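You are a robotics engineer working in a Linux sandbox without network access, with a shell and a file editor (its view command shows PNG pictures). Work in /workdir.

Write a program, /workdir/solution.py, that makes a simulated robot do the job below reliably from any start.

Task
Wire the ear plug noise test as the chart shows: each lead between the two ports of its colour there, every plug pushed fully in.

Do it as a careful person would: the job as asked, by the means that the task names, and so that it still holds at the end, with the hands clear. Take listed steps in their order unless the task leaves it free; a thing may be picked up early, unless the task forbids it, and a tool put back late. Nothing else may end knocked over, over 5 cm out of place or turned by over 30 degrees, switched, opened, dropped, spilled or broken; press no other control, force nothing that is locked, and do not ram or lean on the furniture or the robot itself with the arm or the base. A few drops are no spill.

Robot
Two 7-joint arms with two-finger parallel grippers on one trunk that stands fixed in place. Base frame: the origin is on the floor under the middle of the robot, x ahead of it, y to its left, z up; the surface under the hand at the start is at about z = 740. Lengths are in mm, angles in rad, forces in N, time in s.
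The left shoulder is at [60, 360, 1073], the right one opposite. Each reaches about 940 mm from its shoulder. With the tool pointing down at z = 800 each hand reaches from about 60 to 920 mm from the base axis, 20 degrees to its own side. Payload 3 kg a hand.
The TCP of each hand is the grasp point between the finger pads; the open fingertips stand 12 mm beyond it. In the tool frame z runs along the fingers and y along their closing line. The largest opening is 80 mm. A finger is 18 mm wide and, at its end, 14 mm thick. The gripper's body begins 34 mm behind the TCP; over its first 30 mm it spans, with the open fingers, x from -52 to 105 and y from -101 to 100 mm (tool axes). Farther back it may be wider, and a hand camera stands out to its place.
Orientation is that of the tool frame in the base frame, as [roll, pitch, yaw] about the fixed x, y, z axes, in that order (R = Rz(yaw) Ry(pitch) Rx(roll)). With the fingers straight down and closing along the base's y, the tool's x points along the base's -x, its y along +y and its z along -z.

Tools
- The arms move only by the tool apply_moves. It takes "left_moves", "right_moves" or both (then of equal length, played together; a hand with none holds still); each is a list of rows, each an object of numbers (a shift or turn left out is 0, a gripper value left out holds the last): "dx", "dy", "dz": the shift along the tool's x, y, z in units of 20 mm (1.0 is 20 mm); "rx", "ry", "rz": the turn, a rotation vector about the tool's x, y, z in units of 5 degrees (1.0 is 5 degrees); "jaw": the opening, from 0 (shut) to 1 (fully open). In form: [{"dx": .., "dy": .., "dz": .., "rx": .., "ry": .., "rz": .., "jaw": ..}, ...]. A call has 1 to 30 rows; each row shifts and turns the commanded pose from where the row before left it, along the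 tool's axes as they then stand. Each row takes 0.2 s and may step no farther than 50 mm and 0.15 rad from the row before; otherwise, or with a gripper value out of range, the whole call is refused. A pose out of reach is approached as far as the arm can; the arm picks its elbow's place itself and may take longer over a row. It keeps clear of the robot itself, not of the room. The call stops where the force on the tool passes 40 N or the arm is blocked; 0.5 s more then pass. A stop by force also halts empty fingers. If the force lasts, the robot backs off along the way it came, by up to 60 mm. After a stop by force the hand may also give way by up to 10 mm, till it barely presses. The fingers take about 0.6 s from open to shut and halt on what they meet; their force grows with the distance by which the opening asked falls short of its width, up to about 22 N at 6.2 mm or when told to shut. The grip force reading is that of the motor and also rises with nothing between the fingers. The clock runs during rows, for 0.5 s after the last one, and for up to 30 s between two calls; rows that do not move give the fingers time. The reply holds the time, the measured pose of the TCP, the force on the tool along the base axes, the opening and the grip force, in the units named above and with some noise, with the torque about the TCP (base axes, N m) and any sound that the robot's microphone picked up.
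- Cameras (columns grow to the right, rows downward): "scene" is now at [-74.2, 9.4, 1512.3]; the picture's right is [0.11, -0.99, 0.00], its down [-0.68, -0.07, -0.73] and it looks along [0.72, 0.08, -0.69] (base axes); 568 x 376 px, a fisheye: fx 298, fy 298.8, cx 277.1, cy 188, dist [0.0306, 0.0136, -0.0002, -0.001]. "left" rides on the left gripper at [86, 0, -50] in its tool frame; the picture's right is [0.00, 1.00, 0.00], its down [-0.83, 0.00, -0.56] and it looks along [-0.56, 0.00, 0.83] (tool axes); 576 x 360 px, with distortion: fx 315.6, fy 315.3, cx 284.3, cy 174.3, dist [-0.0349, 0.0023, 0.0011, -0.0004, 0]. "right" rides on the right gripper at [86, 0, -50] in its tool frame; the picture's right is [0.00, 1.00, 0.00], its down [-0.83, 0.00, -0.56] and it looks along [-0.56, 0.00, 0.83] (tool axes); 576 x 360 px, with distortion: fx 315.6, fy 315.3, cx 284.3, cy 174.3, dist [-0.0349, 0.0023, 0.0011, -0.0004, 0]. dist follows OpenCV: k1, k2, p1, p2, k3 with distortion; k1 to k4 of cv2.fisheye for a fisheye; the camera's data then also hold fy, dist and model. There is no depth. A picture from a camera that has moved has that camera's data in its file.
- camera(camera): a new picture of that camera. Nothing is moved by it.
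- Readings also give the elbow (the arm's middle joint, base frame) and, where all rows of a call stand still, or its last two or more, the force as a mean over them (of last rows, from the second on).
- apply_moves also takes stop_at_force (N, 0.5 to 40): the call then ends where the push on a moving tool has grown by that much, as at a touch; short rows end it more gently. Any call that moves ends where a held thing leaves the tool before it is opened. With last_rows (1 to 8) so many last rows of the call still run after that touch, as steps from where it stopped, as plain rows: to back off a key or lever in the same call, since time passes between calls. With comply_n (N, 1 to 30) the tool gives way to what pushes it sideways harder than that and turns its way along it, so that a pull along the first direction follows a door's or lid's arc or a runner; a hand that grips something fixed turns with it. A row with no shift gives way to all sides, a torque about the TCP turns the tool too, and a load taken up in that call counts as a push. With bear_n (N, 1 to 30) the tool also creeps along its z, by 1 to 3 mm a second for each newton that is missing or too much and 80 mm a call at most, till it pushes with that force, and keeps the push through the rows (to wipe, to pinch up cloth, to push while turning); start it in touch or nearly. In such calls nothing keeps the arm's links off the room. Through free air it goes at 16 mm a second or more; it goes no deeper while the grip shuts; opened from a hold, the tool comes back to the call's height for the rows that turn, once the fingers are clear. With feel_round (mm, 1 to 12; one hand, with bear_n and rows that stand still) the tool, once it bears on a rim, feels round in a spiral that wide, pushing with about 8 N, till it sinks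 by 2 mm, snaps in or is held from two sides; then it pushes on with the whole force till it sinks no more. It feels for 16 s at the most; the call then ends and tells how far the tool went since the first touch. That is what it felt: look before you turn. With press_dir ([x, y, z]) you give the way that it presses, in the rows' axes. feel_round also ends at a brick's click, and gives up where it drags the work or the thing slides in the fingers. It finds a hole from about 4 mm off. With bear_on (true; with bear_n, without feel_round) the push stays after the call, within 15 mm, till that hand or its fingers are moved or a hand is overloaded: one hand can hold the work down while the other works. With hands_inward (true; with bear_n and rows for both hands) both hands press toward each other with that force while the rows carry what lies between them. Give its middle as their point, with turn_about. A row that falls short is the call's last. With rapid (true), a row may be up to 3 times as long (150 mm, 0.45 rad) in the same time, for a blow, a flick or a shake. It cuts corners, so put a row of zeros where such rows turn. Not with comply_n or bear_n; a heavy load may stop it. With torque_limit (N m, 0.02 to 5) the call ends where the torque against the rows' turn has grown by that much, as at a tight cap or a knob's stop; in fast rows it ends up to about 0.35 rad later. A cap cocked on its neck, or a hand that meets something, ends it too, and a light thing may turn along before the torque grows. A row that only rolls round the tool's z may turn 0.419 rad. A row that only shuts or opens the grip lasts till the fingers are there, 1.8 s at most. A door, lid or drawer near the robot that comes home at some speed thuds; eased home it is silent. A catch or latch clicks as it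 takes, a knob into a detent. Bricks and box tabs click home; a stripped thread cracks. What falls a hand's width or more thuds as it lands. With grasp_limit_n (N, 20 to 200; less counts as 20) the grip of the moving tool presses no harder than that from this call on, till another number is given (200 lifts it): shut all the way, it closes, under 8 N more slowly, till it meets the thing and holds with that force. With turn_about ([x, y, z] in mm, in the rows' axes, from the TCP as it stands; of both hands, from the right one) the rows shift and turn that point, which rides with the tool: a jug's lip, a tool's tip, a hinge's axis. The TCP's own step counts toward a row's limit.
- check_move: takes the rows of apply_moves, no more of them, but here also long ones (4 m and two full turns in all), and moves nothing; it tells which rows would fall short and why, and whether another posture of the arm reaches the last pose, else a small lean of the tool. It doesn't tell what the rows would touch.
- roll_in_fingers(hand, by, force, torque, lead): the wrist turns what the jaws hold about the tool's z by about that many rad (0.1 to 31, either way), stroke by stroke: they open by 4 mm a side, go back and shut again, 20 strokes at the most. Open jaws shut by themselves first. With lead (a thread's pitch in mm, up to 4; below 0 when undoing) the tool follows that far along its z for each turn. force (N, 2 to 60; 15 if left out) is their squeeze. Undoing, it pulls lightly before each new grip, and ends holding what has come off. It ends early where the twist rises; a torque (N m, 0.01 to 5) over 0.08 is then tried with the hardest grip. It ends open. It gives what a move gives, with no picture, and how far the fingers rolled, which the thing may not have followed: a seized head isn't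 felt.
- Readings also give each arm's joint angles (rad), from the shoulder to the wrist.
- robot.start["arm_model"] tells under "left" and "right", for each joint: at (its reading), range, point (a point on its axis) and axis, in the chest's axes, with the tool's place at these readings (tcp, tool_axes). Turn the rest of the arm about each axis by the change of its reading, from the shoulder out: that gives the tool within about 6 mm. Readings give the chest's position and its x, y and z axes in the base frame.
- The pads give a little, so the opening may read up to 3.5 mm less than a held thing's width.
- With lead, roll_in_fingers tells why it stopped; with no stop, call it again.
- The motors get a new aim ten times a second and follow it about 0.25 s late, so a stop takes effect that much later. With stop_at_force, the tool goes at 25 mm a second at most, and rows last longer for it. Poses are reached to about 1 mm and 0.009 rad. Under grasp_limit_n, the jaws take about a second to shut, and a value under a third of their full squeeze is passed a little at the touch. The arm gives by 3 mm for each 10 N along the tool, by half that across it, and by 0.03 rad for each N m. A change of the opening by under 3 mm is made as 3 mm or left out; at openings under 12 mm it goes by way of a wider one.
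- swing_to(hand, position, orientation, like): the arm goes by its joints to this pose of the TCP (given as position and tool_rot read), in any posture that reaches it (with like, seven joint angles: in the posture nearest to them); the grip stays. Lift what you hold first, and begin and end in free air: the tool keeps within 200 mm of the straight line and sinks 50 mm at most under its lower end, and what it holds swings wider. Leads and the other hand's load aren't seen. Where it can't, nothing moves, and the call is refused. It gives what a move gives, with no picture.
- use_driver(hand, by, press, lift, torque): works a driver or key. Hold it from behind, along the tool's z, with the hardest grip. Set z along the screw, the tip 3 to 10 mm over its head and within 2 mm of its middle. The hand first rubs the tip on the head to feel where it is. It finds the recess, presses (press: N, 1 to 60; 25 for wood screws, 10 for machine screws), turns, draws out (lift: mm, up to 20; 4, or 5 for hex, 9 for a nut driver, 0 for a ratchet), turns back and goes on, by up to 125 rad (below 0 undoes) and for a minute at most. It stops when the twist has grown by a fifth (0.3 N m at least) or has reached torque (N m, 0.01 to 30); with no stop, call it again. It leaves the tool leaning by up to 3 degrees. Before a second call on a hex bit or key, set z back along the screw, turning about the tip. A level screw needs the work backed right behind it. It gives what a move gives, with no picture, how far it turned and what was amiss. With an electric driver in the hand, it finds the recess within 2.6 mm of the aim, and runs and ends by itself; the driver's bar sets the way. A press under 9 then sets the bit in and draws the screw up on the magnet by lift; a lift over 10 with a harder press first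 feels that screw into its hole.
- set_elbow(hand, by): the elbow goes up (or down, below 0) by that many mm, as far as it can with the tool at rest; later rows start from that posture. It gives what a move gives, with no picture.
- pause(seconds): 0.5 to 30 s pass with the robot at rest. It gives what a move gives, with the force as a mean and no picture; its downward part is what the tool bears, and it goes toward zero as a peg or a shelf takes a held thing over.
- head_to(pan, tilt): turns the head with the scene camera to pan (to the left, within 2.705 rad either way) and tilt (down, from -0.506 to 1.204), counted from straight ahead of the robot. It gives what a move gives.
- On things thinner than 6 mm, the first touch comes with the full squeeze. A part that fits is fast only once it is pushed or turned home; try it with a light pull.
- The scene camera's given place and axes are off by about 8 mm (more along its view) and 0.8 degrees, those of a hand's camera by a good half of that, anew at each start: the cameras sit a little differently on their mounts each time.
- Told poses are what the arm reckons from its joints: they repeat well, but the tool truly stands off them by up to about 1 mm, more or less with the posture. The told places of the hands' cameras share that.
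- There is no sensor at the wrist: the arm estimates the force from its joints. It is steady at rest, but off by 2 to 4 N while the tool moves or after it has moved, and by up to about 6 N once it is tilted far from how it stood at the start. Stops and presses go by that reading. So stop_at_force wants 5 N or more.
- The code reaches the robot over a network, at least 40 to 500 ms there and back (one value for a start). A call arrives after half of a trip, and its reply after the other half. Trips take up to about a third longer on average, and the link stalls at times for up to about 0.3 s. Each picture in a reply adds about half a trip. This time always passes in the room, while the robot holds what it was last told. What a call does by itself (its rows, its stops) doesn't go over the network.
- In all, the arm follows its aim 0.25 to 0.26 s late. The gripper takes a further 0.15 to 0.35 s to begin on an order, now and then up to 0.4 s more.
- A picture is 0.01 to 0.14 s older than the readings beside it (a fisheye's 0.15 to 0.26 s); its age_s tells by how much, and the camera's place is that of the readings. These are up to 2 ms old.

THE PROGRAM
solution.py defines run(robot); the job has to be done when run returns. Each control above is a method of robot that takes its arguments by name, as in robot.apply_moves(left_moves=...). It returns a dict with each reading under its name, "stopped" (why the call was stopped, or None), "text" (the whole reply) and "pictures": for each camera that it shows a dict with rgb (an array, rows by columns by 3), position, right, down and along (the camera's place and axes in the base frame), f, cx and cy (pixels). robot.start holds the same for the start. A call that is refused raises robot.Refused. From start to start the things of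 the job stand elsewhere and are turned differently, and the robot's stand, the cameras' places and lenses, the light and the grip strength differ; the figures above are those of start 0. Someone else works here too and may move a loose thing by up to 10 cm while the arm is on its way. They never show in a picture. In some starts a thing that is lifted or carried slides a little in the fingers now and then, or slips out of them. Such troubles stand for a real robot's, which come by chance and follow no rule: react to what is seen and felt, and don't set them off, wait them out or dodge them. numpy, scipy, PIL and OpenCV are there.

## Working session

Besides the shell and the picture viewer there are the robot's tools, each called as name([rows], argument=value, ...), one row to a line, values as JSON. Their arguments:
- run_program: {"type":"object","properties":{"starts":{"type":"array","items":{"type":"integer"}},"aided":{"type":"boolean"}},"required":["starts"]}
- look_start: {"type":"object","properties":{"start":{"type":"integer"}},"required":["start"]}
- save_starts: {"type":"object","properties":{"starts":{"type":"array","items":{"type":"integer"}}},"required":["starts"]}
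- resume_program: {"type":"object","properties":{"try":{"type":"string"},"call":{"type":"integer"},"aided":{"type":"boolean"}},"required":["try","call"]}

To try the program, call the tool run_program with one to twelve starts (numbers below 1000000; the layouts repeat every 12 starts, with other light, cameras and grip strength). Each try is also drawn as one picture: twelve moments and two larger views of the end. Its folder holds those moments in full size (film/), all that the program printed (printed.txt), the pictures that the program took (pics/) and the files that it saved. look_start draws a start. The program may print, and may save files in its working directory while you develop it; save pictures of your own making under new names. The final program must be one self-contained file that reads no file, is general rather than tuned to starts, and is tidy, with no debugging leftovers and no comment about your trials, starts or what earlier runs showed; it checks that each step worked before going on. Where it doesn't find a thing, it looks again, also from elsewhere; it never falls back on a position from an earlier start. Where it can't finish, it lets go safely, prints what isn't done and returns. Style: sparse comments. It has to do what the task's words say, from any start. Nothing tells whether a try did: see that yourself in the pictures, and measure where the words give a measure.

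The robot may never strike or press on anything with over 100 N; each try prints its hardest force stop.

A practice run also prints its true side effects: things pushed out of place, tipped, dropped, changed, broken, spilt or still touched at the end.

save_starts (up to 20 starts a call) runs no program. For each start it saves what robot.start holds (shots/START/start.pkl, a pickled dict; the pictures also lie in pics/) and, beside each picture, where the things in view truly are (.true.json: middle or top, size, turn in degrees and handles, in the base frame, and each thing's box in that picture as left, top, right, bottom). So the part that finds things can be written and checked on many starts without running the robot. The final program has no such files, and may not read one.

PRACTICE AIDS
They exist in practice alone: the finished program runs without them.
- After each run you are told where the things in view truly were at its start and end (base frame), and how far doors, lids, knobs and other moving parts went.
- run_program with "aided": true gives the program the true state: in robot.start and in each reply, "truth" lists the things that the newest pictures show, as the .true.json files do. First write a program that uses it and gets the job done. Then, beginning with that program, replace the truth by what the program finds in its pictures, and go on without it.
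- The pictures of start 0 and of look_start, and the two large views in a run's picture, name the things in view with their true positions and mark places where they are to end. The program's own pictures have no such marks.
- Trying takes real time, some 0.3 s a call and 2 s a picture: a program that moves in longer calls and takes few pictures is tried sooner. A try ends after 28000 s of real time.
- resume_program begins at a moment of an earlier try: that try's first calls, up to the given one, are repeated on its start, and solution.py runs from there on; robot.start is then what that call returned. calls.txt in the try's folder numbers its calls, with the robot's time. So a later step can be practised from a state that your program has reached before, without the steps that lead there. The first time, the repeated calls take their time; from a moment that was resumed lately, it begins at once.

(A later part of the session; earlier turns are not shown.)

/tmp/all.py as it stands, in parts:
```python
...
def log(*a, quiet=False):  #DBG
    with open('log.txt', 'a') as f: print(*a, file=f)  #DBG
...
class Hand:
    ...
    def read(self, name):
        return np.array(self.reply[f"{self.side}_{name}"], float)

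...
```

```bash
cd /workdir; cat src/h_plan.py; sed -n 1,75p src/a_geom.py
```

```text
GRIP_TILT = 31.0
GRIP_BACK = 27.0
TAIL = BODY + RELIEF - GRIP_BACK
OVER_CABLE = 2 * CABLE_RADIUS + 0.4

# Cost, distance behind the plug's nose, skew and tilt of the grips from which a plug can go into a socket.
GRIPS = sorted((abs(skew) / 25 + (GRIP_TILT - tilt) / 7 + (GRIP_BACK - behind) / 10, behind, skew, tilt)
               for behind, skew, tilt in product((GRIP_BACK, 21, 16), (0, 15, -15, 29, -29), (GRIP_TILT, 24))
               if behind == 21 or skew == 0)

# A way to take a lead; `overhang` counts from the end of the plug's relief, below 0 on its body.
# With `lay`, the plug is moved to a better place, where the fingers may change to the hold `regrip`.
Hold = namedtuple("Hold", "pose width opening overhang forward cost lay regrip", defaults=[None, None])


def opening_for(width, play, skew=0):
    return min((width + 18 * np.sin(np.radians(abs(skew))) + play) / np.cos(np.radians(skew)), 80)


def stand_off(tilt):
    """How near to a tall face the TCP may come, for the box on the gripper's side."""
    return 52 * np.cos(np.radians(tilt)) - 41 * np.sin(np.radians(tilt)) + 3


def patch(places, degs, ahead, half):
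    """Points that cover a rectangle on the table round each place; `ahead` is its range along the bearing."""
    xs, ys = np.meshgrid(np.linspace(*ahead, int((ahead[1] - ahead[0]) / 5) + 2), np.linspace(-half, half, int(half / 2.5) + 2))
    return (np.asarray(places)[..., None, :] + xs.reshape(-1, 1) * heading(degs)[..., None, :]
            + ys.reshape(-1, 1) * heading(np.add(degs, 90))[..., None, :])


def under_fingers(places, degs, ahead, opening):
    side = heading(np.add(degs, 90)) * (opening / 2 + 7)
    return np.concatenate([patch(places + side, degs, ahead, 7), patch(places - side, degs, ahead, 7)], -2)


def times_tried(spots, tried, radius):
    return sum(np.linalg.norm((spots - place)[..., :2], axis=-1) < radius for place in tried)


def draw_back(table, plug):
    """The shift that takes a plug backward out from under other cables."""
    ahead = np.arange(-12, BODY / 2 + table.bench.pair(plug.colour)[0].kind.pin + 4, 2.0)
    crossed = table.at(table.gap(plug.colour), plug.middle + np.outer(ahead, heading(plug.deg))) < 1.5
    return -heading(plug.deg) * (ahead[-1] - ahead[crossed].min() + 4 if crossed.any() else 0)


def plan_grip(table, plug):
    """The best hold from which a plug can go straight into its socket, or None if something is in the way.

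    In a skewed grip the closing fingers turn the plug into line."""
    bench, kind = table.bench, table.bench.pair(plug.colour)[0].kind
    others, anything, other_plugs = table.gap(plug.colour), table.gap(), table.gap_to_plugs(plug)
    flanks = [patch(plug.middle + s * (kind.radius + 3) * heading(plug.deg + 90), plug.deg, (-12, 12), 0) for s in (-1, 1)]
    if not plug.score or table.enclosed(plug) or max(table.at(others, flank).min() for flank in flanks) < 1.5:
        return None
    back = draw_back(table, plug)
    for cost, behind, skew, tilt in GRIPS:
        deg, opening = plug.deg + skew, opening_for(2 * kind.radius, 7, skew)
        place = at_height(plug.middle - (behind - BODY / 2) * heading(plug.deg), TABLE + fingertip_drop(tilt))
        if (stand_off(tilt) - behind < kind.pin - 5 and within_reach(place, deg, tilt)
                and clearance(bench, [place, place + back], deg, tilt, opening).min() > 4
                and (not skew or bench.distance(place + (behind + kind.pin) * heading(deg)) > 4)
                and table.at(others, patch(place, deg, (-6, 8), opening / 2 + 14)).min() > 0.5
                and table.at(anything, under_fingers(place, deg, (-6, 8), opening + 3)).min() > 0
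                and table.at(table.gap_aloft, patch(place, deg, (-8, 14), opening / 2 + 14)).min() > 1
                and table.at(other_plugs, patch(place, deg, (-12, 16), opening / 2 + 16)).min() > 0.5
                and (tilt < GRIP_TILT or table.at(other_plugs, patch(place, deg, (-122, -90), 15)).min() > 2)):
            return Hold(Pose(place, deg, tilt), 2 * kind.radius, opening, behind - BODY - RELIEF, True, cost)
    return None


def plan_pinch(table, plug, on_body, forward, tried):
    """The best way to take a lead by its cable, or by its plug with fingers that may close above other cables.

    A skewed pinch keeps the wide gripper off the devices."""
    others, anything, enclosed = table.gap(plug.colour), table.gap(), table.enclosed(plug)
    if on_body:
        if enclosed or not plug.score:
            return None
        width, overhangs = 2 * table.bench.pair(plug.colour)[0].kind.radius, np.arange(-35.0, -13, 3)
        spots = plug.middle - np.outer(overhangs + RELIEF + BODY / 2, heading(plug.deg))
        toward, postures = np.full(len(spots), plug.deg), product((0, 15, -15, 30, -30), (0, 24))
        crossed = table.at(others, patch(spots, toward, (-11, 11), 1.5)).min(1) < 1
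        aloft = table.at(table.gap_aloft, patch(spots, toward, (-9, 9), width / 2 + 18)).min(1)
        in_way = table.gap_to_plugs(plug)
        extra = np.abs(overhangs + 20) / 25 + 4 * np.clip(1 - aloft / 4, 0, 1) + np.where(crossed, np.inf, 0)
    else:
        index = np.arange(enclosed + 3, min(len(plug.cable) - 2, 62))
        index = index[table.bench.margin(plug.cable[index]) > -8]
        if not len(index):
            return None
        width, overhangs, spots = 2 * CABLE_RADIUS, plug.unseen + 4.0 * index, plug.cable[index]
        chords = plug.cable[index - 2] - plug.cable[index + 2]
        toward = np.degrees(np.arctan2(chords[:, 1], chords[:, 0]))
        postures = product((0, 25, -25, 45, -45, 58, -58, 69, -69), (8, 16, 24))
        in_way = np.minimum(others, table.gap_to_plugs())
        extra = 0.3 + index / 9 + (np.maximum(index - 20, 0) / 12.5) ** 2
    extra = extra + 1.5 * times_tried(spots, tried, 14)
    best = None
    for skew, tilt in postures:
        opening = opening_for(width, 7 if on_body else 10.6, skew)
        places = spots + np.outer(TABLE + fingertip_drop(tilt) - spots[:, 2], UP)
        degs = toward + skew + (0 if forward else 180)
        room = clearance(table.bench, places, degs, tilt, opening)
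        landing = table.at(anything, under_fingers(places, degs, (-8, 8), opening + 3 * on_body)).min(1)
        swept = patch(places, degs, (-9, 9), opening / 2 + 14)
        free = table.at(in_way, swept).min(1)
        blocked = (room < 4) | (free < 1) | ~within_reach(places, degs, tilt)
        if on_body:
            landing = np.where((landing < 0.7) | (table.at(others, swept).min(1) < 1), 0, 4)
            places[landing == 0, 2] += OVER_CABLE
        cost = (extra + (skew / (30 if on_body else 55)) ** 2 + tilt / 100 + np.clip(1 - room / 12, 0, 1)
                + np.clip(1 - landing / 4, 0, 1) + np.clip(1 - free / 5, 0, 1))
        cost[blocked | (landing < 0.7) & (tilt > 0)] = np.inf
        i = cost.argmin()
        if np.isfinite(cost[i]) and (best is None or cost[i] < best.cost):
            best = Hold(Pose(places[i], degs[i], tilt), width, opening, overhangs[i], forward, cost[i])
    return best


def anchor(bench, colour):
    """Where the cable leaves the end that is plugged in, if one is."""
    return next((s.out(BODY + RELIEF + 25) for s in bench.pair(colour) if s.filled), None)


def strain(socket, mate):
    """How much a lead's loose end, `mate`, is pulled or pushed about when the other goes into this socket."""
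    return abs(np.linalg.norm(socket.out(65) - mate.middle) - 350) / 50


def far_end(table, plug):
    """Where the other end of a plug's lead lies, and how much lead there is up to it."""
    fixed, mate = anchor(table.bench, plug.colour), table.mate(plug)
    if fixed is not None:
        return fixed, CABLE_LENGTH + TAIL - 25
    if mate:
        return mate.middle, CABLE_LENGTH + TAIL + 25
    return plug.cable[-1], 4.0 * len(plug.cable) + TAIL


def plan_lay(table, plug, hold, goal, tried):
    """The pose for letting go of a lead so that its plug lies free, if possible on the way to `goal`; and its cost.

    A springy cable bows outward between its ends, so each spot has one bearing at which the plug stays.
    One that lies on the inner side now will push its plug toward the table's edge."""
    bench, kind, tilt = table.bench, table.bench.pair(plug.colour)[0].kind, hold.pose.tilt if hold.overhang < 0 else 8
    (low, high), (root, length), loose = bench.limits, far_end(table, plug), anchor(bench, plug.colour) is None
    spots = lattice(bench.point(0, 0, TABLE + fingertip_drop(GRIP_TILT)), heading(bench.deg + 90), np.arange(low[0], high[0], 6),
                    -heading(bench.deg), np.arange(56, high[1], 4)).reshape(-1, 3)
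    span = np.linalg.norm((spots - root)[:, :2], axis=1)
    along = np.degrees(np.arctan2(spots[:, 1] - root[1], spots[:, 0] - root[0]))
    side, bow = np.sign(wrap(bench.deg - along)), 2 * np.sqrt(np.clip(1 - span / length, 0, 1))
    degs, bend = along + side * np.degrees(bow), side * np.degrees(bow) * max(hold.overhang - 20, 0) / length
    bulge = bench.out((spots + root) / 2 + (0.28 * length * bow)[:, None] * heading(along - 90 * side))
    ends, tips = spots - (TAIL + hold.overhang) * heading(degs - bend), spots + (GRIP_BACK + kind.pin) * heading(degs)
    turns = degs - 2 * bend + (0 if hold.forward else 180)
    inside = heading(along + 90 * side) @ (plug.cable[min(20, len(plug.cable) - 1):70].mean(0) - root)
    drift = np.outer(8 + np.clip(inside - 30, 0, None) * (0.2 + np.degrees(bow) / 80), -heading(bench.deg))
    margin = np.minimum(bench.margin(ends + drift), bench.margin(tips + drift))
    keep = within_reach(spots, degs, GRIP_TILT) & within_reach(ends, turns, 0) & (bench.distance(tips) > 16)
    keep &= (margin > 0) & (span > 120) & (span < length + (100 if loose else -25))
    if not keep.any():
        return None, np.inf
    others, plugs = table.gap(plug.colour), table.gap_to_plugs(plug)

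    def crowding(image, ahead, half, wanted):
        return np.clip(1 - table.at(image, patch(spots[keep], degs[keep], ahead, half)).min(1) / wanted, 0, 1)

    way, eased = np.linalg.norm(spots - plug.middle, axis=1), min(330 if loose else 250, np.linalg.norm(plug.middle - root))
    cost = (way / 300 + (way / 350) ** 2 + np.linalg.norm(spots - goal, axis=1) / 400 + 4 * np.clip(1 - margin / 45, 0, 1) ** 1.5
            + np.clip(bulge - high[1] - 25, 0, None) / 40 + np.clip(span - length, 0, None) / 50
            + np.clip(eased - span, 0, None) / 45 + 2 * times_tried(spots, tried, 25))
    cost[~keep] = np.inf
    cost[keep] += (4 * crowding(others, (-6, 9), kind.radius + 18, 12) + 2 * crowding(others, (9, GRIP_BACK), 5, 8)
                   + 0.3 * crowding(others, (GRIP_BACK, GRIP_BACK + kind.pin), 0, 8)
                   + 3 * crowding(plugs, (-TAIL - min(hold.overhang, 60) - 50, GRIP_BACK + kind.pin), 0, 30)
                   + 2.5 * crowding(plugs, (-122, -90), 0, 42)
                   + 4 * crowding(table.gap_aloft, (-60, GRIP_BACK + kind.pin), 0, 20)
                   + 2 * crowding(table.gap_busy, (-120, GRIP_BACK), 0, 30)
                   + 5 * crowding(table.gap_to_loops(plug.colour), (-150, GRIP_BACK), 0, 45))
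    best = np.argsort(cost)[:2000]
    room = np.minimum(*(clearance(bench, spots[best], degs[best] + off, GRIP_TILT, 22) for off in (-10, 10)))
    cost = cost[best] + 3 * np.clip(1 - room / 15, 0, 2)
    cost[clearance(bench, ends[best], turns[best], tilt, 25) < 10] = np.inf
    i = best[cost.argmin()]
    return Pose(at_height(ends[i], TABLE + fingertip_drop(tilt) + 6), turns[i], tilt), cost.min()


def pinches(table, plug, tried):
    options = (plan_pinch(table, plug, on_body, forward, tried) for on_body, forward in product((True, False), repeat=2))
    return [pinch for pinch in options if pinch is not None]


def plan_regrip(table, plug, pinch):
    """The grip for its socket that a plug allows once it is laid from a pinch on its body, or None."""
    middle = pinch.lay.place + (pinch.overhang + RELIEF + BODY / 2) * heading(pinch.lay.deg)
    laid = plug._replace(middle=middle, deg=pinch.lay.deg, cable=middle[None])
    grip = plan_grip(table.without(plug.colour), laid) if pinch.overhang < 0 and pinch.forward else None
    return grip if grip is not None and grip.pose.deg == laid.deg else None


def plan_fetch(table, later, plug, goal, tried):
    """The best pinch of a plug's lead, with the place to lay it so that it is free in the map `later`; or None."""
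    options = []
    for pinch in pinches(table, plug, tried):
        if all(pinch.cost < o.cost - 0.5 for o in options):
            lay, cost = plan_lay(later, plug, pinch, goal, tried)
            if np.isfinite(cost):
                pinch = pinch._replace(lay=lay, cost=pinch.cost + cost)
                regrip = plan_regrip(table, plug, pinch) if later is table else None
                options.append(pinch._replace(regrip=regrip, cost=pinch.cost - 1.5 * bool(regrip)))
    return min(options, key=lambda o: o.cost, default=None)


def shut_in(table, later, plug):
    """Whether a plug is hard to get at in the map `later`, and much easier now."""
    out = table.bench.out(plug.middle)
    if out < 175 and later.at(later.gap_to_loops(plug.colour), plug.middle) < 30:
        return True
    if out > 150 or plan_grip(later, plug) is not None:
        return False
    now, then = (min((pinch.cost for pinch in pinches(t, plug, [])), default=np.inf) for t in (table, later))
    log('  shut in?', plug.colour, table.bench.left(plug.middle).round(), '%.1f %.1f' % (now, then))  #DBG
    return then > max(now + 2, 6)
"""Wire the ear plug noise test: four leads, eight plugs, as the chart shows."""
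from collections import Counter, defaultdict, namedtuple
from contextlib import suppress
from copy import copy, deepcopy
from itertools import product

import cv2
import numpy as np
from scipy import ndimage
from scipy.optimize import least_squares
from scipy.spatial.distance import pdist
from scipy.spatial.transform import Rotation

UP = np.array([0.0, 0.0, 1.0])
TABLE = 740.0
SOCKET_HEIGHT = 40.5
RING = 10.0
BODY = 30.0
RELIEF = 10.0
CABLE_RADIUS = 2.2
CABLE_LENGTH = 390.0

Kind = namedtuple("Kind", "radius pin")
JACK, MINI, POWER = Kind(7.5, 30.0), Kind(6.0, 14.0), Kind(6.0, 10.0)

# Name, width, depth, height and sockets (name, place to the left of the middle, plug), from left to right.
DEVICES = (
    ("speaker", 90, 100, 153, (("INPUT", 0, MINI),)),
    ("test ears", 130, 100, 94, (("LEFT", 30, JACK), ("RIGHT", -30, JACK))),
    ("level meter", 220, 108, 118, (("TONE", 78, MINI), ("LEFT", 26, JACK), ("RIGHT", -26, JACK), ("POWER", -78, POWER))),
    ("battery pack", 90, 110, 88, (("POWER", 0, POWER),)),
)

# Hue, hue tolerance (degrees) and full strength in log chroma.
PIGMENTS = {"red": (35, 18, 1.3), "yellow": (84, 11, 1.6), "green": (172, 28, 0.62), "blue": (243, 22, 1.1)}


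class Setback(Exception):
    """A step did not work; the job goes on from a new look."""


np.set_printoptions(precision=1, suppress=True, linewidth=200)  #DBG
def log(*a, quiet=False):  #DBG
    with open('log.txt', 'a') as f: print(*a, file=f)  #DBG
def heading(deg):
    a = np.radians(deg)
    return np.stack([np.cos(a), np.sin(a), np.zeros_like(a)], -1)


def bearing(v):
    return float(np.degrees(np.arctan2(v[1], v[0])))


def wrap(deg):
    return (deg + 180.0) % 360.0 - 180.0


def at_height(p, z):
    return np.array([p[0], p[1], z], float)


def tool(deg, tilt):
    """Tool axes with the fingers leaning by `tilt` toward the bearing `deg`, the camera trailing."""
    angles = np.stack(np.broadcast_arrays(deg, np.negative(tilt)), -1)
    return Rotation.from_euler("ZY", angles, degrees=True).as_matrix() @ np.diag([-1.0, 1.0, -1.0])


def chroma(rgb):
    """Colour without brightness, taking the lighter half of the picture as grey."""
    r, g, b = np.moveaxis(np.log(cv2.GaussianBlur(rgb, (0, 0), 0.7) + 4), -1, 0)
    c = np.dstack([0.866 * (r - g), (r + g) / 2 - b])
    return c - np.median(c[g >= np.median(g)], 0)


def stand_out(c, width):
```

```bash
cd /workdir; cat dev/exp_push.py; cat src/d_bench.py
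```

```text
def exp_push(self, socket, seat, snaps):
    hand = self.hand; inward, left = heading(seat.deg), heading(seat.deg + 90); B = np.array([inward, left, UP])
    pin = socket.kind.pin
    base = seat._replace(place=hand.place + ((seat.place - hand.place) @ inward) * inward)
    def st(tag):
        log('X', tag, 'at', B @ (hand.place - base.place) + [pin, 0, 0], 'F', B @ hand.read('contact_force'), 'T', (B @ hand.read('ft_torque') * 10).round(1), 'rot', (B @ np.degrees(Rotation.from_matrix(hand.axes @ tool(base.deg, base.tilt).T).as_rotvec())), hand.reply.get('heard') or '', str(hand.reply['stopped'] or '')[:70])
    d0, d1 = (8, pin - 5) if pin > 20 else (4.5, pin - 3)
    def reset():
        hand.stay()
        for _ in range(3):
            hand.aim = hand.place, hand.axes
            hand.play(hand.rows([shifted(base, (d0 - pin) * inward)], 5)); hand.pose = shifted(base, (d0 - pin) * inward); hand.aim = hand.pose.place, tool(base.deg, base.tilt)
    def depth(): return (hand.place - base.place) @ inward + pin
    for name, dl, dz, yaw, pit in (('none', 0, 0, 0, 0), ('left2', 2.5, 0, 0, 0), ('down2', 0, -2.5, 0, 0), ('yaw', 0, 0, 4, 0), ('both', 2, -2, -3, 0)):
        for method in 'ABC':
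            if hand.snaps > snaps: break
            reset()
            p = Pose(hand.pose.place + dl * left + dz * UP, base.deg + yaw, base.tilt + pit)
            hand.play(hand.rows([p], 5)); hand.pose = p; hand.aim = p.place, tool(p.deg, p.tilt)
            st('%s %s %s start' % (socket.name, name, method))
            if method == 'C':
                hand.play(hand.rows([shifted(p, (d1 - d0) * inward)], 1.5), comply_n=3, stop_at_force=32); st('   end')
                continue
            for k in range(12):
                if depth() > d1 - 0.8 or hand.snaps > snaps: break
                f = hand.read('contact_force'); side = f - (f @ inward) * inward
                by = min(3, d1 - depth()) * inward + (0.2 * side if method == 'B' else 0)
                stopped = hand.feel(by, 30, step=2.5); st('   step')
                if stopped or -hand.read('contact_force') @ inward > 27: break
    if hand.snaps == snaps:
        reset()
        p = shifted(hand.pose, 2 * left - 2 * UP); hand.play(hand.rows([p], 5)); st('D start')
        hand.play([{'dx': 0}] * 15, bear_n=25, comply_n=3, press_dir=(hand.axes.T @ inward).tolist()); st('   D end'); log(hand.reply['text'][:500])
        hand.stay()
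    real_push(self, socket, seat, snaps)
real_push, Job.push_home = Job.push_home, exp_push
def work(self):
    self.find_leads(); self.find_sockets(self.find_row())
    for s, c in zip(self.bench.sockets, 'yellow blue red yellow blue red green green'.split()): s.colour = c
    for d in (self.bench.devices[0], self.bench.devices[2]): self.back_up(d)
    self.find_sockets(self.overview())
    for colour, pick in (('yellow', max), ('blue', min)):
        try:
            self.survey(); self.order = [colour]
            plug = pick([p for p in self.table.plugs if p.colour == colour], key=lambda p: self.bench.left(p.middle))
            self.move(*self.look_closer(plug, self.plan(plug)))
        except Setback as e:
            log('X SETBACK', e); self.let_go()
Job.work = work


class Socket:
    def __init__(self, device, name, offset, kind):
        self.device, self.offset, self.kind = device, offset, kind
        self.name = f"{device.name} {name}"
        self.colour, self.filled, self.home = None, False, False
        self.plug_off = np.zeros(3)

    @property
    def place(self):
        return self.device.face + self.offset * heading(self.device.deg + 90)

    def out(self, mm):
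        return self.place - mm * heading(self.device.deg)


class Device:
    def __init__(self, name, width, depth, height, sockets):
        self.name, self.width, self.depth, self.height = name, width, depth, height
        self.sockets = [Socket(self, *s) for s in sockets]
        self.face, self.deg = None, None

    @property
    def block(self):
        return Block(self.face, self.deg, self.width, self.depth, TABLE, TABLE + self.height)


class Block(namedtuple("Block", "front deg width depth low high")):
    """An upright box, given by the middle of its front and the bearing into it."""

    def distance(self, points):
        """How far points are from the box, or from the column beneath it; negative inside."""
        q = points - self.front
        side = np.abs(q @ heading(self.deg + 90)) - self.width / 2
        deep = np.abs(q @ heading(self.deg) - self.depth / 2) - self.depth / 2
        return np.maximum(np.maximum(side, deep), points[..., 2] - self.high)

    def corners(self):
        return np.array([at_height(self.front + s * self.width / 2 * heading(self.deg + 90) + d * heading(self.deg), z)
                         for s in (-1, 1) for d in (0, self.depth) for z in (self.low, self.high)])


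class Bench:
    """The row of devices; `middle` lies on the line of their faces and `deg` is the bearing into them."""

    def __init__(self, middle, deg):
        self.middle, self.deg, self.limits = middle, deg, None
        self.devices = [Device(*d) for d in DEVICES]
        self.sockets = [s for d in self.devices for s in d.sockets]

    def point(self, left, out, z):
        return at_height(self.middle + left * heading(self.deg + 90) - out * heading(self.deg), z)

    def left(self, points):
        return (points - self.middle) @ heading(self.deg + 90)

    def out(self, points):
        return (self.middle - points) @ heading(self.deg)

    def margin(self, points):
        """How far points are inside the limits toward the table's near end and its front edge."""
        low, high = self.limits or ((-np.inf, 0), (0, np.inf))
        return np.minimum(self.left(points) - low[0], high[1] - self.out(points))

    def align(self):
        """Lays the row's line through the sockets."""
        places = np.array([s.place for s in self.sockets])
        self.deg -= np.degrees(np.arctan(np.polyfit(self.left(places), -self.out(places), 1)[0]))
        along = self.left(places)
        self.middle = self.point((along.min() + along.max()) / 2, self.out(places).mean(), TABLE)

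    def blocks(self):
        found = [d.block for d in self.devices if d.face is not None]
        chart, reach = Block(self.point(0, -95, TABLE), self.deg, 700, 100, TABLE, TABLE + 400), BODY + RELIEF
        return found + [chart] + [Block(s.out(reach), s.device.deg, 17, reach, s.place[2] - 8.5, s.place[2] + 8.5)
                                  for s in self.sockets if s.filled]

    def distance(self, points):
        return np.min([block.distance(points) for block in self.blocks()], 0)

    def pair(self, colour):
        return [s for s in self.sockets if s.colour == colour]

    def span(self, colour, other):
        """The least distance between the sockets of two leads."""
        return min(np.linalg.norm(s.place - t.place) for s, t in product(self.pair(colour), self.pair(other)))

    def arch(self, colour):
        """Points of the half ellipse that a lead makes between its sockets."""
        a, b = (s.out(BODY + RELIEF) for s in self.pair(colour))
        angles, depth = np.linspace(0, np.pi, 30)[:, None], 2 * CABLE_LENGTH / np.pi - np.linalg.norm(a - b) / 2
        return (a + b) / 2 + np.cos(angles) * (a - b) / 2 - np.sin(angles) * depth * heading(self.deg)
```

```bash
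cd /workdir; grep "^X" runs/030*/log.txt | cut -c1-170 | head -90
```

```text
X speaker INPUT none A start at [ 4.6  0.3 -0.2] F [ 2.9  1.1 -1.6] T [-1.3 -1.4 -2.6] rot [-0.2 -0.2  0.1]  
X    step at [5.8 0.3 0.2] F [-3.3 -1.8 -2. ] T [ 0.2 -1.4 -1.2] rot [-0.2  0.1 -0. ]  
X    step at [7.  0.4 0. ] F [-7.2 -1.6 -2. ] T [-0.6 -1.5 -2. ] rot [-0.3  0.2 -0.1]  
X    step at [8.7 0.5 0.5] F [-12.5  -3.4  -1.6] T [-0.8 -1.  -2.4] rot [-0.   0.4 -0.3]  
X    step at [11.6  0.5  0.6] F [-9.4 -2.5 -1.5] T [-1.1 -1.1 -2.9] rot [-0.   0.4 -0.3]  
X speaker INPUT none B start at [ 4.9 -0.9  0.2] F [ 7.2 -2.5  1.9] T [ 1.4 -1.5 -3.4] rot [-0.3 -0.4 -0.1]  
X    step at [ 5.  -0.9  0.2] F [-0.8 -4.   1.6] T [ 1.4 -0.7 -3.6] rot [-0.3 -0.1 -0.1]  
X    step at [ 5.7  0.4 -0.2] F [-7.5 -3.4  0.7] T [ 1.3 -0.9 -3.3] rot [-0.3  0.   0.1]  
X    step at [7.5 0.7 0. ] F [-7.9  1.1  0.2] T [-0.5  0.4 -3. ] rot [-0.2  0.1  0.3]  
X    step at [10.7  1.1  0.4] F [-10.  -1.   1.] T [ 0.1 -1.3 -3. ] rot [-0.2  0.1  0.3] snap 
X level meter LEFT none A start at [ 8.3 -0.1 -0.1] F [-0.9  1.8  0.1] T [ 1.7  1.6 -0.5] rot [0.  0.1 0. ]  
X    step at [9.8 0.1 0. ] F [-4.2  1.5  0.4] T [ 0.4  0.1 -1.5] rot [0.  0.1 0. ]  
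X    step at [13.9  0.   0. ] F [-3.   1.7  0.2] T [-0.5  0.1 -0.6] rot [0.  0.1 0. ]  
X    step at [16.   0.1  0.1] F [-6.6  1.   0.7] T [-0.3 -2.1 -1.3] rot [0.  0.1 0. ]  
X    step at [17.2  0.4 -0.1] F [-10.5   2.2   2.4] T [-0.6 -1.4 -1.2] rot [0.  0.1 0. ]  
X    step at [18.4  0.3 -0.7] F [-15.4   0.7   0.2] T [ 0.1 -2.5 -0.1] rot [-0.1  0.4  0.1]  
X    step at [23.4  0.3 -0.6] F [-11.1   1.    0.7] T [ 0.3 -1.3  0. ] rot [-0.1  0.3  0.1]  
X    step at [24.7  0.1 -0.7] F [-10.2   1.4   1.6] T [0.6 0.4 0.8] rot [-0.1  0.3  0.1]  
X level meter LEFT none B start at [ 7.3 -0.8 -0.2] F [ 3.5 -3.5 -3.9] T [ 1.8 -1.   0.6] rot [-0.2  0.3 -0.1]  
X    step at [ 7.3 -0.8 -0.3] F [-5.2 -3.5 -0.6] T [ 1.9 -0.6  0.6] rot [-0.2  0.4 -0. ]  
X    step at [ 9.3  0.6 -0.2] F [-6.  -0.8 -2.1] T [ 1.1 -0.1 -0.3] rot [-0.1  0.1 -0.1]  
X    step at [11.5  0.9 -0.3] F [-9.8 -0.2 -0.9] T [ 0.3 -1.7  0.3] rot [-0.1  0.  -0.1]  
X    step at [15.3  1.4 -0.3] F [-10.1  -0.8  -0.5] T [ 0.6 -1.4  1.2] rot [-0.1  0.  -0.1] snap 
```

```bash
cd /workdir; cat dev/pushes.py; python3 dev/jams.py 029 | cut -c1-200 | head -60
```

```text
import sys,glob,re,numpy as np
np.set_printoptions(precision=1,suppress=True)
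r=glob.glob('/workdir/runs/%s*'%sys.argv[1])[0]; L=open(r+'/log.txt').read().splitlines()
R=np.array([[.7071,-.7071,0],[.7071,.7071,0],[0,0,1]])
name=sys.argv[2]; k=0
for i,l in enumerate(L):
    if l.startswith('  pushed '+name):
        k+=1
        if k>int(sys.argv[3]): break
        j=max(n for n in range(i) if L[n].startswith(('  held','  press in')))
        ref=None
        for m in L[j:i+5]:
            if m.startswith('   play'):
                a=re.findall(r'\[([^\]]*)\]',m); p=R@np.array(a[0].split(),float); F=R@np.array(a[1].split(),float)
                if ref is None: ref=p
                print('   ',m[8:m.index('[')].replace("'stop_at_force': ",''),'in/left/z',np.append(p[:2]-ref[:2],p[2]-740),'F',F,re.search(r'op \S+',m)[0],m[m.rindex(']')+1:][:95] if m.count(']')==3 else m[-90:])
            else: print(m[:150])
029_72 level meter LEFT   slid -24.9 short 9.2 z 42.6 held [-4.4 -1.1 2.8] 0.53 | 0.1 up -0.7 again d -0.1 T poke 0 -2 d 7.4 side -0.2 up -1.1 | [20. -4.5 5. ] 0.61
029_85 level meter RIGHT  slid -14.1 short 5.5 z 47.3 held [-0.4 1.9 -0.3] 0.72 | poke 0 0 d 8.1 side 0.3 up -1.1 | [ 7.5 -0.5 2. ] 0.59
029_85 speaker INPUT      slid -11.6 short 4.9 z 48.4 held [-8.2 1.2 0.1] 0.69 | poke 0 0 d 2.1 side -0.3 up -1.0 again d 6.4  | [ 3.5 -1. -4. ] 0.57
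029_86 level meter TONE   slid -9.8 short 2.5 z 49.6 held [-5.5 0.4 -0.3] 0.72 | poke 0 0 d 3.8 side 0.2 up -0.5 again d 8.0  | [ 3. 0.5 -2. ] 0.66
029_87 level meter LEFT   slid -10.8 short 4.2 z 47.0 held [-0.7 0.9 0.6] 0.70 | poke 0 0 d 8.0 side 0.2 up -0.4 | [4.5 0.5 0. ] 0.62
029_87 test ears RIGHT    slid -20.3 short 0.0 z 44.4 held [-8.2 1. 2.2] 0.57 | poke 0 0 d 6.4 side 0.1 up -1.3 | [18. -7. 10.] 0.67
029_88 level meter LEFT   slid -20.7 short 2.0 z 46.2 held [1. 2.3 1.7] 0.62 | poke 0 0 d -2.3 side 0.5 up -0.9 again d 3.9  | [11. 1. 0.] 0.59
029_88 level meter RIGHT  slid -18.4 short 0.0 z 45.8 held [-0.4 1.9 1.6] 0.77 | poke 0 0 d 7.5 side 0.3 up -1.5 | [13. 0. 0.] 0.62
029_90 level meter LEFT   slid -12.8 short 7.1 z 48.4 held [-4.1 0.7 -0.1] 0.60 | poke 0 0 d 8.8 side -0.1 up 0.2 | [ 9.5 -0.5 0. ] 0.62
029_91 level meter LEFT   slid 3.7 short 0.3 z 47.0 held [-3. 0.6 2.7] 0.61 | poke 0 0 d 6.7 side 0.3 up 0.6 | [ 8. -6.5 -2. ] 0.54
029_92 test ears RIGHT    slid -18.8 short 0.0 z 46.0 held [-0.5 0.4 1.6] 0.60 | poke 0 0 d 1.9 side -0.7 up -0.9 again d 7.9  | [16. -0.5 0. ] 0.65
029_92 level meter LEFT   slid -17.8 short 10.0 z 45.7 held [-5.8 0.5 3.1] 0.61 | poke 0 0 d 1.5 side 0.1 up -1.2 again d 8.1  | [14. 3.5 0. ] 0.64
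029_92 speaker INPUT      slid -12.6 short 0.0 z 46.4 held [-4.1 1. 1.8] 0.85 | poke 0 0 d 1.4 side -0.0 up -1.2 again d 3.5  | [ 8.5 -1.5 0. ] 0.64
029_93 level meter RIGHT  slid -12.9 short 4.8 z 48.2 held [ 4.6 0.6 -2.3] 0.52 |  0.1 up -0.1 again d 1.8 T poke 0 -2 d 7.9 side -0.2 up -0.0 | [ 7.5 -0.5 0. ] 0.61
029_94 level meter LEFT   slid -14.2 short 9.4 z 46.7 held [-2.3 -1.3 0.5] 0.67 | poke 0 0 d 7.8 side 0.3 up -0.7 | [10.5 0. 0. ] 0.65
029_94 level meter RIGHT  slid -12.6 short 5.5 z 47.8 held [-3. -1.5 0.2] 0.65 | poke 0 0 d 7.8 side 0.1 up -0.2 | [8.5 0. 0. ] 0.62
{('JACK', False): [36, 49], ('JACK', True): [9, 27], ('POW', False): [24, 24], ('MINI', False): [21, 24], ('MINI', True): [2, 8], ('POW', True): [0, 1]}
```

```bash
cd /workdir; cat > dev/bias.py <<'E'
import glob,re,sys,numpy as np
np.set_printoptions(precision=1,suppress=True)
R=np.array([[.7071,-.7071,0],[.7071,.7071,0],[0,0,1]])
from collections import defaultdict
D=defaultdict(list)
for r in sorted(glob.glob('/workdir/runs/%s*'%sys.argv[1])):
    L=open(r+'/log.txt').read().splitlines()
    for i,l in enumerate(L):
        if l.startswith('  poke 0 0'):
            name=next((m[9:27] for m in L[i:i+60] if m.startswith('  pushed')),'?').split(' s')[0].strip()
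            F=[R@np.array(re.findall(r'\[([^\]]*)\]',m)[1].split(),float) for m in L[i-2:i] if m.startswith('   play')]
            if len(F)==2: D[name].append(np.concatenate(F))
for k,v in sorted(D.items()): v=np.array(v); print('%-20s'%k,len(v),'before',v[:,:3].mean(0),v[:,:3].std(0),'after poke',v[:,3:].mean(0),v[:,3:].std(0))
E
python3 dev/bias.py 029; sed -n 1,110p src/e_map.py
```

```text
?                    3 before [-0.4  0.5 -0.3] [1.  0.5 0.8] after poke [-2.  -0.3 -1.1] [0.4 0.3 0.9]
battery pack POWER   12 before [-0.1 -0.4 -0.1] [2.1 1.  1.4] after poke [-0.5 -0.2 -0.3] [2.2 1.  1.2]
level meter LEFT     13 before [-0.2 -0.1 -0.2] [0.9 1.1 0.9] after poke [-0.6  0.1 -0.9] [1.5 1.3 1.1]
level meter POWER    12 before [ 0.5  0.1 -0.2] [1.1 0.7 1.2] after poke [-1.2  0.4 -0.3] [1.3 0.8 1.1]
level meter RIGHT    12 before [ 0.1  0.1 -0.2] [1.5 0.7 1.3] after poke [-0.7  0.6 -0.6] [1.2 1.2 0.9]
level meter TONE     12 before [ 0.1  0.1 -0.4] [1.4 1.  0.8] after poke [-0.6 -0.1 -0.2] [2.4 0.9 1.1]
speaker INPUT        12 before [ 0.1  0.1 -0.1] [1.  1.2 1.3] after poke [-0.2 -0.2 -0.8] [1.9 1.5 1.1]
test ears LEFT       12 before [ 0.1 -0.1 -0.1] [0.6 1.1 0.9] after poke [-0.5  0.  -0.2] [1.7 1.8 1.5]
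test ears RIGHT      12 before [ 0.   0.2 -0.4] [1.1 1.  1.4] after poke [-0.3  0.4 -0.7] [1.3 1.1 1.6]


# A plug that doesn't show has a score of 0, and about `unseen` mm of its cable don't show either.
Plug = namedtuple("Plug", "colour middle deg score cable unseen", defaults=[0])


def outline_score(view, colour, middles, degs, radius):
    """How well level plug bodies at these poses fit the edge of their colour in a picture (1 at best)."""
    axis = heading(degs)[:, None]
    sight = (middles - view.eye)[:, None]
    side = np.cross(axis, sight)
    side /= np.linalg.norm(side, axis=2, keepdims=True)
    rim = np.cross(side, axis)
    rim *= -np.sign(np.sum(rim * sight, 2, keepdims=True) * np.sum(axis * sight, 2, keepdims=True) + 1e-9)
    run, arc = np.linspace(-0.9, 0.9, 8), np.radians(np.linspace(25, 155, 6))
    on_axis = np.concatenate([run, run, np.ones(6), -np.ones(6)])[:, None]
    on_side = np.concatenate([np.ones(8), -np.ones(8), np.cos(arc), np.cos(arc)])[:, None]
    on_rim = np.concatenate([np.zeros(16), np.sin(arc), -np.sin(arc)])[:, None]
    outward = np.where(np.abs(on_axis) == 1, on_axis * axis, on_side * side)
    edge = middles[:, None] + on_axis * BODY / 2 * axis + radius * (on_side * side + on_rim * rim)
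    steps = np.array([0.5, 1.2, 2.2, 3.4])
    points = edge[:, :, None] + outward[:, :, None] * np.concatenate([-steps, steps])[:, None]
    cover = np.clip(tint(view.sample(view.chroma, points), colour) / 0.6, 0, 1)
    return (cover[..., :4] - cover[..., 4:]).mean((1, 2))


def fit_plug(view, colour, start, radius):
    """Middle, bearing of the pin and score of the plug that lies near `start`."""
    middle, deg = at_height(start, TABLE + radius), 0.0
    for shift, turns in ((3.0, np.arange(0, 180, 15)), (1.5, 5 * np.arange(-2, 3)), (0.5, 2 * np.arange(-2, 3)),
                         (0.2, 0.7 * np.arange(-2, 3))):
        dx, dy, turn = (g.ravel() for g in np.meshgrid(np.arange(-2, 3), np.arange(-2, 3), turns))
        middles = middle + shift * np.column_stack([dx, dy, 0 * dx])
        scores = outline_score(view, colour, middles, deg + turn, radius)
        middle, deg = middles[scores.argmax()], deg + turn[scores.argmax()]

    def tail(d):
        """Evidence of the dark relief and of the cable on the side that `d` points to."""
        cable = lattice(middle, heading(d + 90), np.arange(-7, 7.1), heading(d), np.arange(28, 40, 2.0))
        relief = lattice(middle, heading(d + 90), np.arange(-2.5, 2.6), heading(d), np.arange(18, 23.0))
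        return tint(view.sample(view.chroma, cable), colour).max(1).mean() - 0.6 * view.sample(view.log, relief).mean()

    return middle, wrap(deg + 180 * (tail(deg) > tail(deg + 180))), scores.max()


def fit_seated(view, socket):
    """How a plug in a socket is off its known seat (mm outward, mm leftward, degrees), and the score of that fit."""
    deg, off = socket.device.deg, np.zeros(3)
    for ranges in ((np.arange(-14, 34, 2), np.arange(-24, 25, 2), (-14, -7, 0, 7, 14)), [np.arange(-2, 2.1, 0.5)] * 2 + [range(-6, 7, 2)]):
        offs = off + np.array(list(product(*ranges)))
        middles = socket.out(BODY / 2) + offs[:, :2] @ np.array([-heading(deg), heading(deg + 90)])
        scores = outline_score(view, socket.colour, middles, deg + offs[:, 2], socket.kind.radius)
        off = offs[scores.argmax()]
    return off, scores.max()


def fit_held(view, colour, centre, deg, radius):
    """Middle of the rear face of a plug that is seen from behind near `centre`, and the score of that fit."""
    arc, steps = np.radians(np.arange(-40, 221, 10)), np.array([0.25, 0.6, 1.1])
    spokes = np.outer(np.cos(arc), heading(deg + 90)) + np.outer(np.sin(arc), UP)
    rim = spokes[:, None] * (radius + np.concatenate([-steps, steps]))[:, None]
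    grid = np.array(list(product(range(-4, 5), repeat=3))) @ np.array([3 * heading(deg), 0.8 * heading(deg + 90), UP])
    for scale in (1.0, 0.3, 0.08):
        centres = centre + scale * grid
        cover = np.clip(tint(view.sample(view.chroma, centres[:, None, None] + rim), colour) / 0.6, 0, 1)
        scores = (cover[..., :3] - cover[..., 3:]).mean((1, 2))
        centre = centres[scores.argmax()]
    return centre, scores.max()


class TableMap:
    """The leads as they lie before the devices, at 1 mm a cell, from a row of pictures and maybe a `close` one."""

    def __init__(self, bench, views, close=None):
        self.bench, self.views = bench, views
        self.corner = np.array([-520.0, -40.0])
        self.points = lattice(bench.point(*self.corner, TABLE + 3), heading(bench.deg + 90), np.arange(1040),
                              -heading(bench.deg), np.arange(400))
        self.sources = views + ([close] if close else [])
        chromas = np.array([view.sample(view.chroma, self.points) for view in self.sources])
        shown = np.array([view.shows(self.points) for view in self.sources])
        distances = np.array([np.where(seen & ~self.hidden(view), np.linalg.norm(self.points - view.eye, axis=2), np.inf)
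                              for view, seen in zip(self.sources, shown)])
        self.source, self.seen = distances.argmin(0), np.isfinite(distances.min(0))
        c = np.take_along_axis(chromas, self.source[None, ..., None], 0)[0] * self.seen[..., None]
        narrow = stand_out(c, 51)
        self.tints = {k: np.minimum(tint(narrow, k), tint(c, k)) for k in PIGMENTS}
        aloft = np.zeros(self.seen.shape, bool)
        for colour in {s.colour for s in bench.sockets if s.filled}:
            layers = tint(chromas[:len(views)], colour) * shown[:len(views)]
            flat = np.where(shown[:len(views)].sum(0) > 1, cv2.dilate(self.match(layers, (0, 3, 6)), np.ones((3, 3))), 1)
            flat = np.minimum(self.tints[colour], flat)
            raised = self.match(layers * (self.gap_to(flat > 0.3) > 4), range(9, 42, 3)) * (bench.out(self.points) > 30)
            self.tints[colour] = np.maximum(flat, raised)
            aloft |= raised > 0.3
        self.plugs = [p for colour in PIGMENTS for p in self.find_plugs(colour)]
        self.gaps = {k: self.gap_to(self.cells_of(k)) for k in PIGMENTS}
        self.gap_aloft, self.gap_busy = self.gap_to(aloft), self.gap_to(np.zeros_like(aloft))
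        wired = [k for k in PIGMENTS if all(s.filled for s in bench.pair(k))]
        self.loops = {k: self.gap_to_hull(np.vstack([self.attached(k)] + [s.place for s in bench.pair(k)])) for k in wired}

    def match(self, layers, heights):
        """Where two of the pictures' layers agree on a thing at one of these heights."""
        matches = []
        for height in heights:
            warped = []
            for view, layer in zip(self.views, layers):
                scale = 1 / (1 - height / (view.eye[2] - TABLE - 3))
                warp = np.column_stack([scale * np.eye(2), (1 - scale) * self.cell(view.eye)])
                warped.append(cv2.warpAffine(layer, warp, layer.shape[::-1], flags=cv2.INTER_LINEAR | cv2.WARP_INVERSE_MAP))
```

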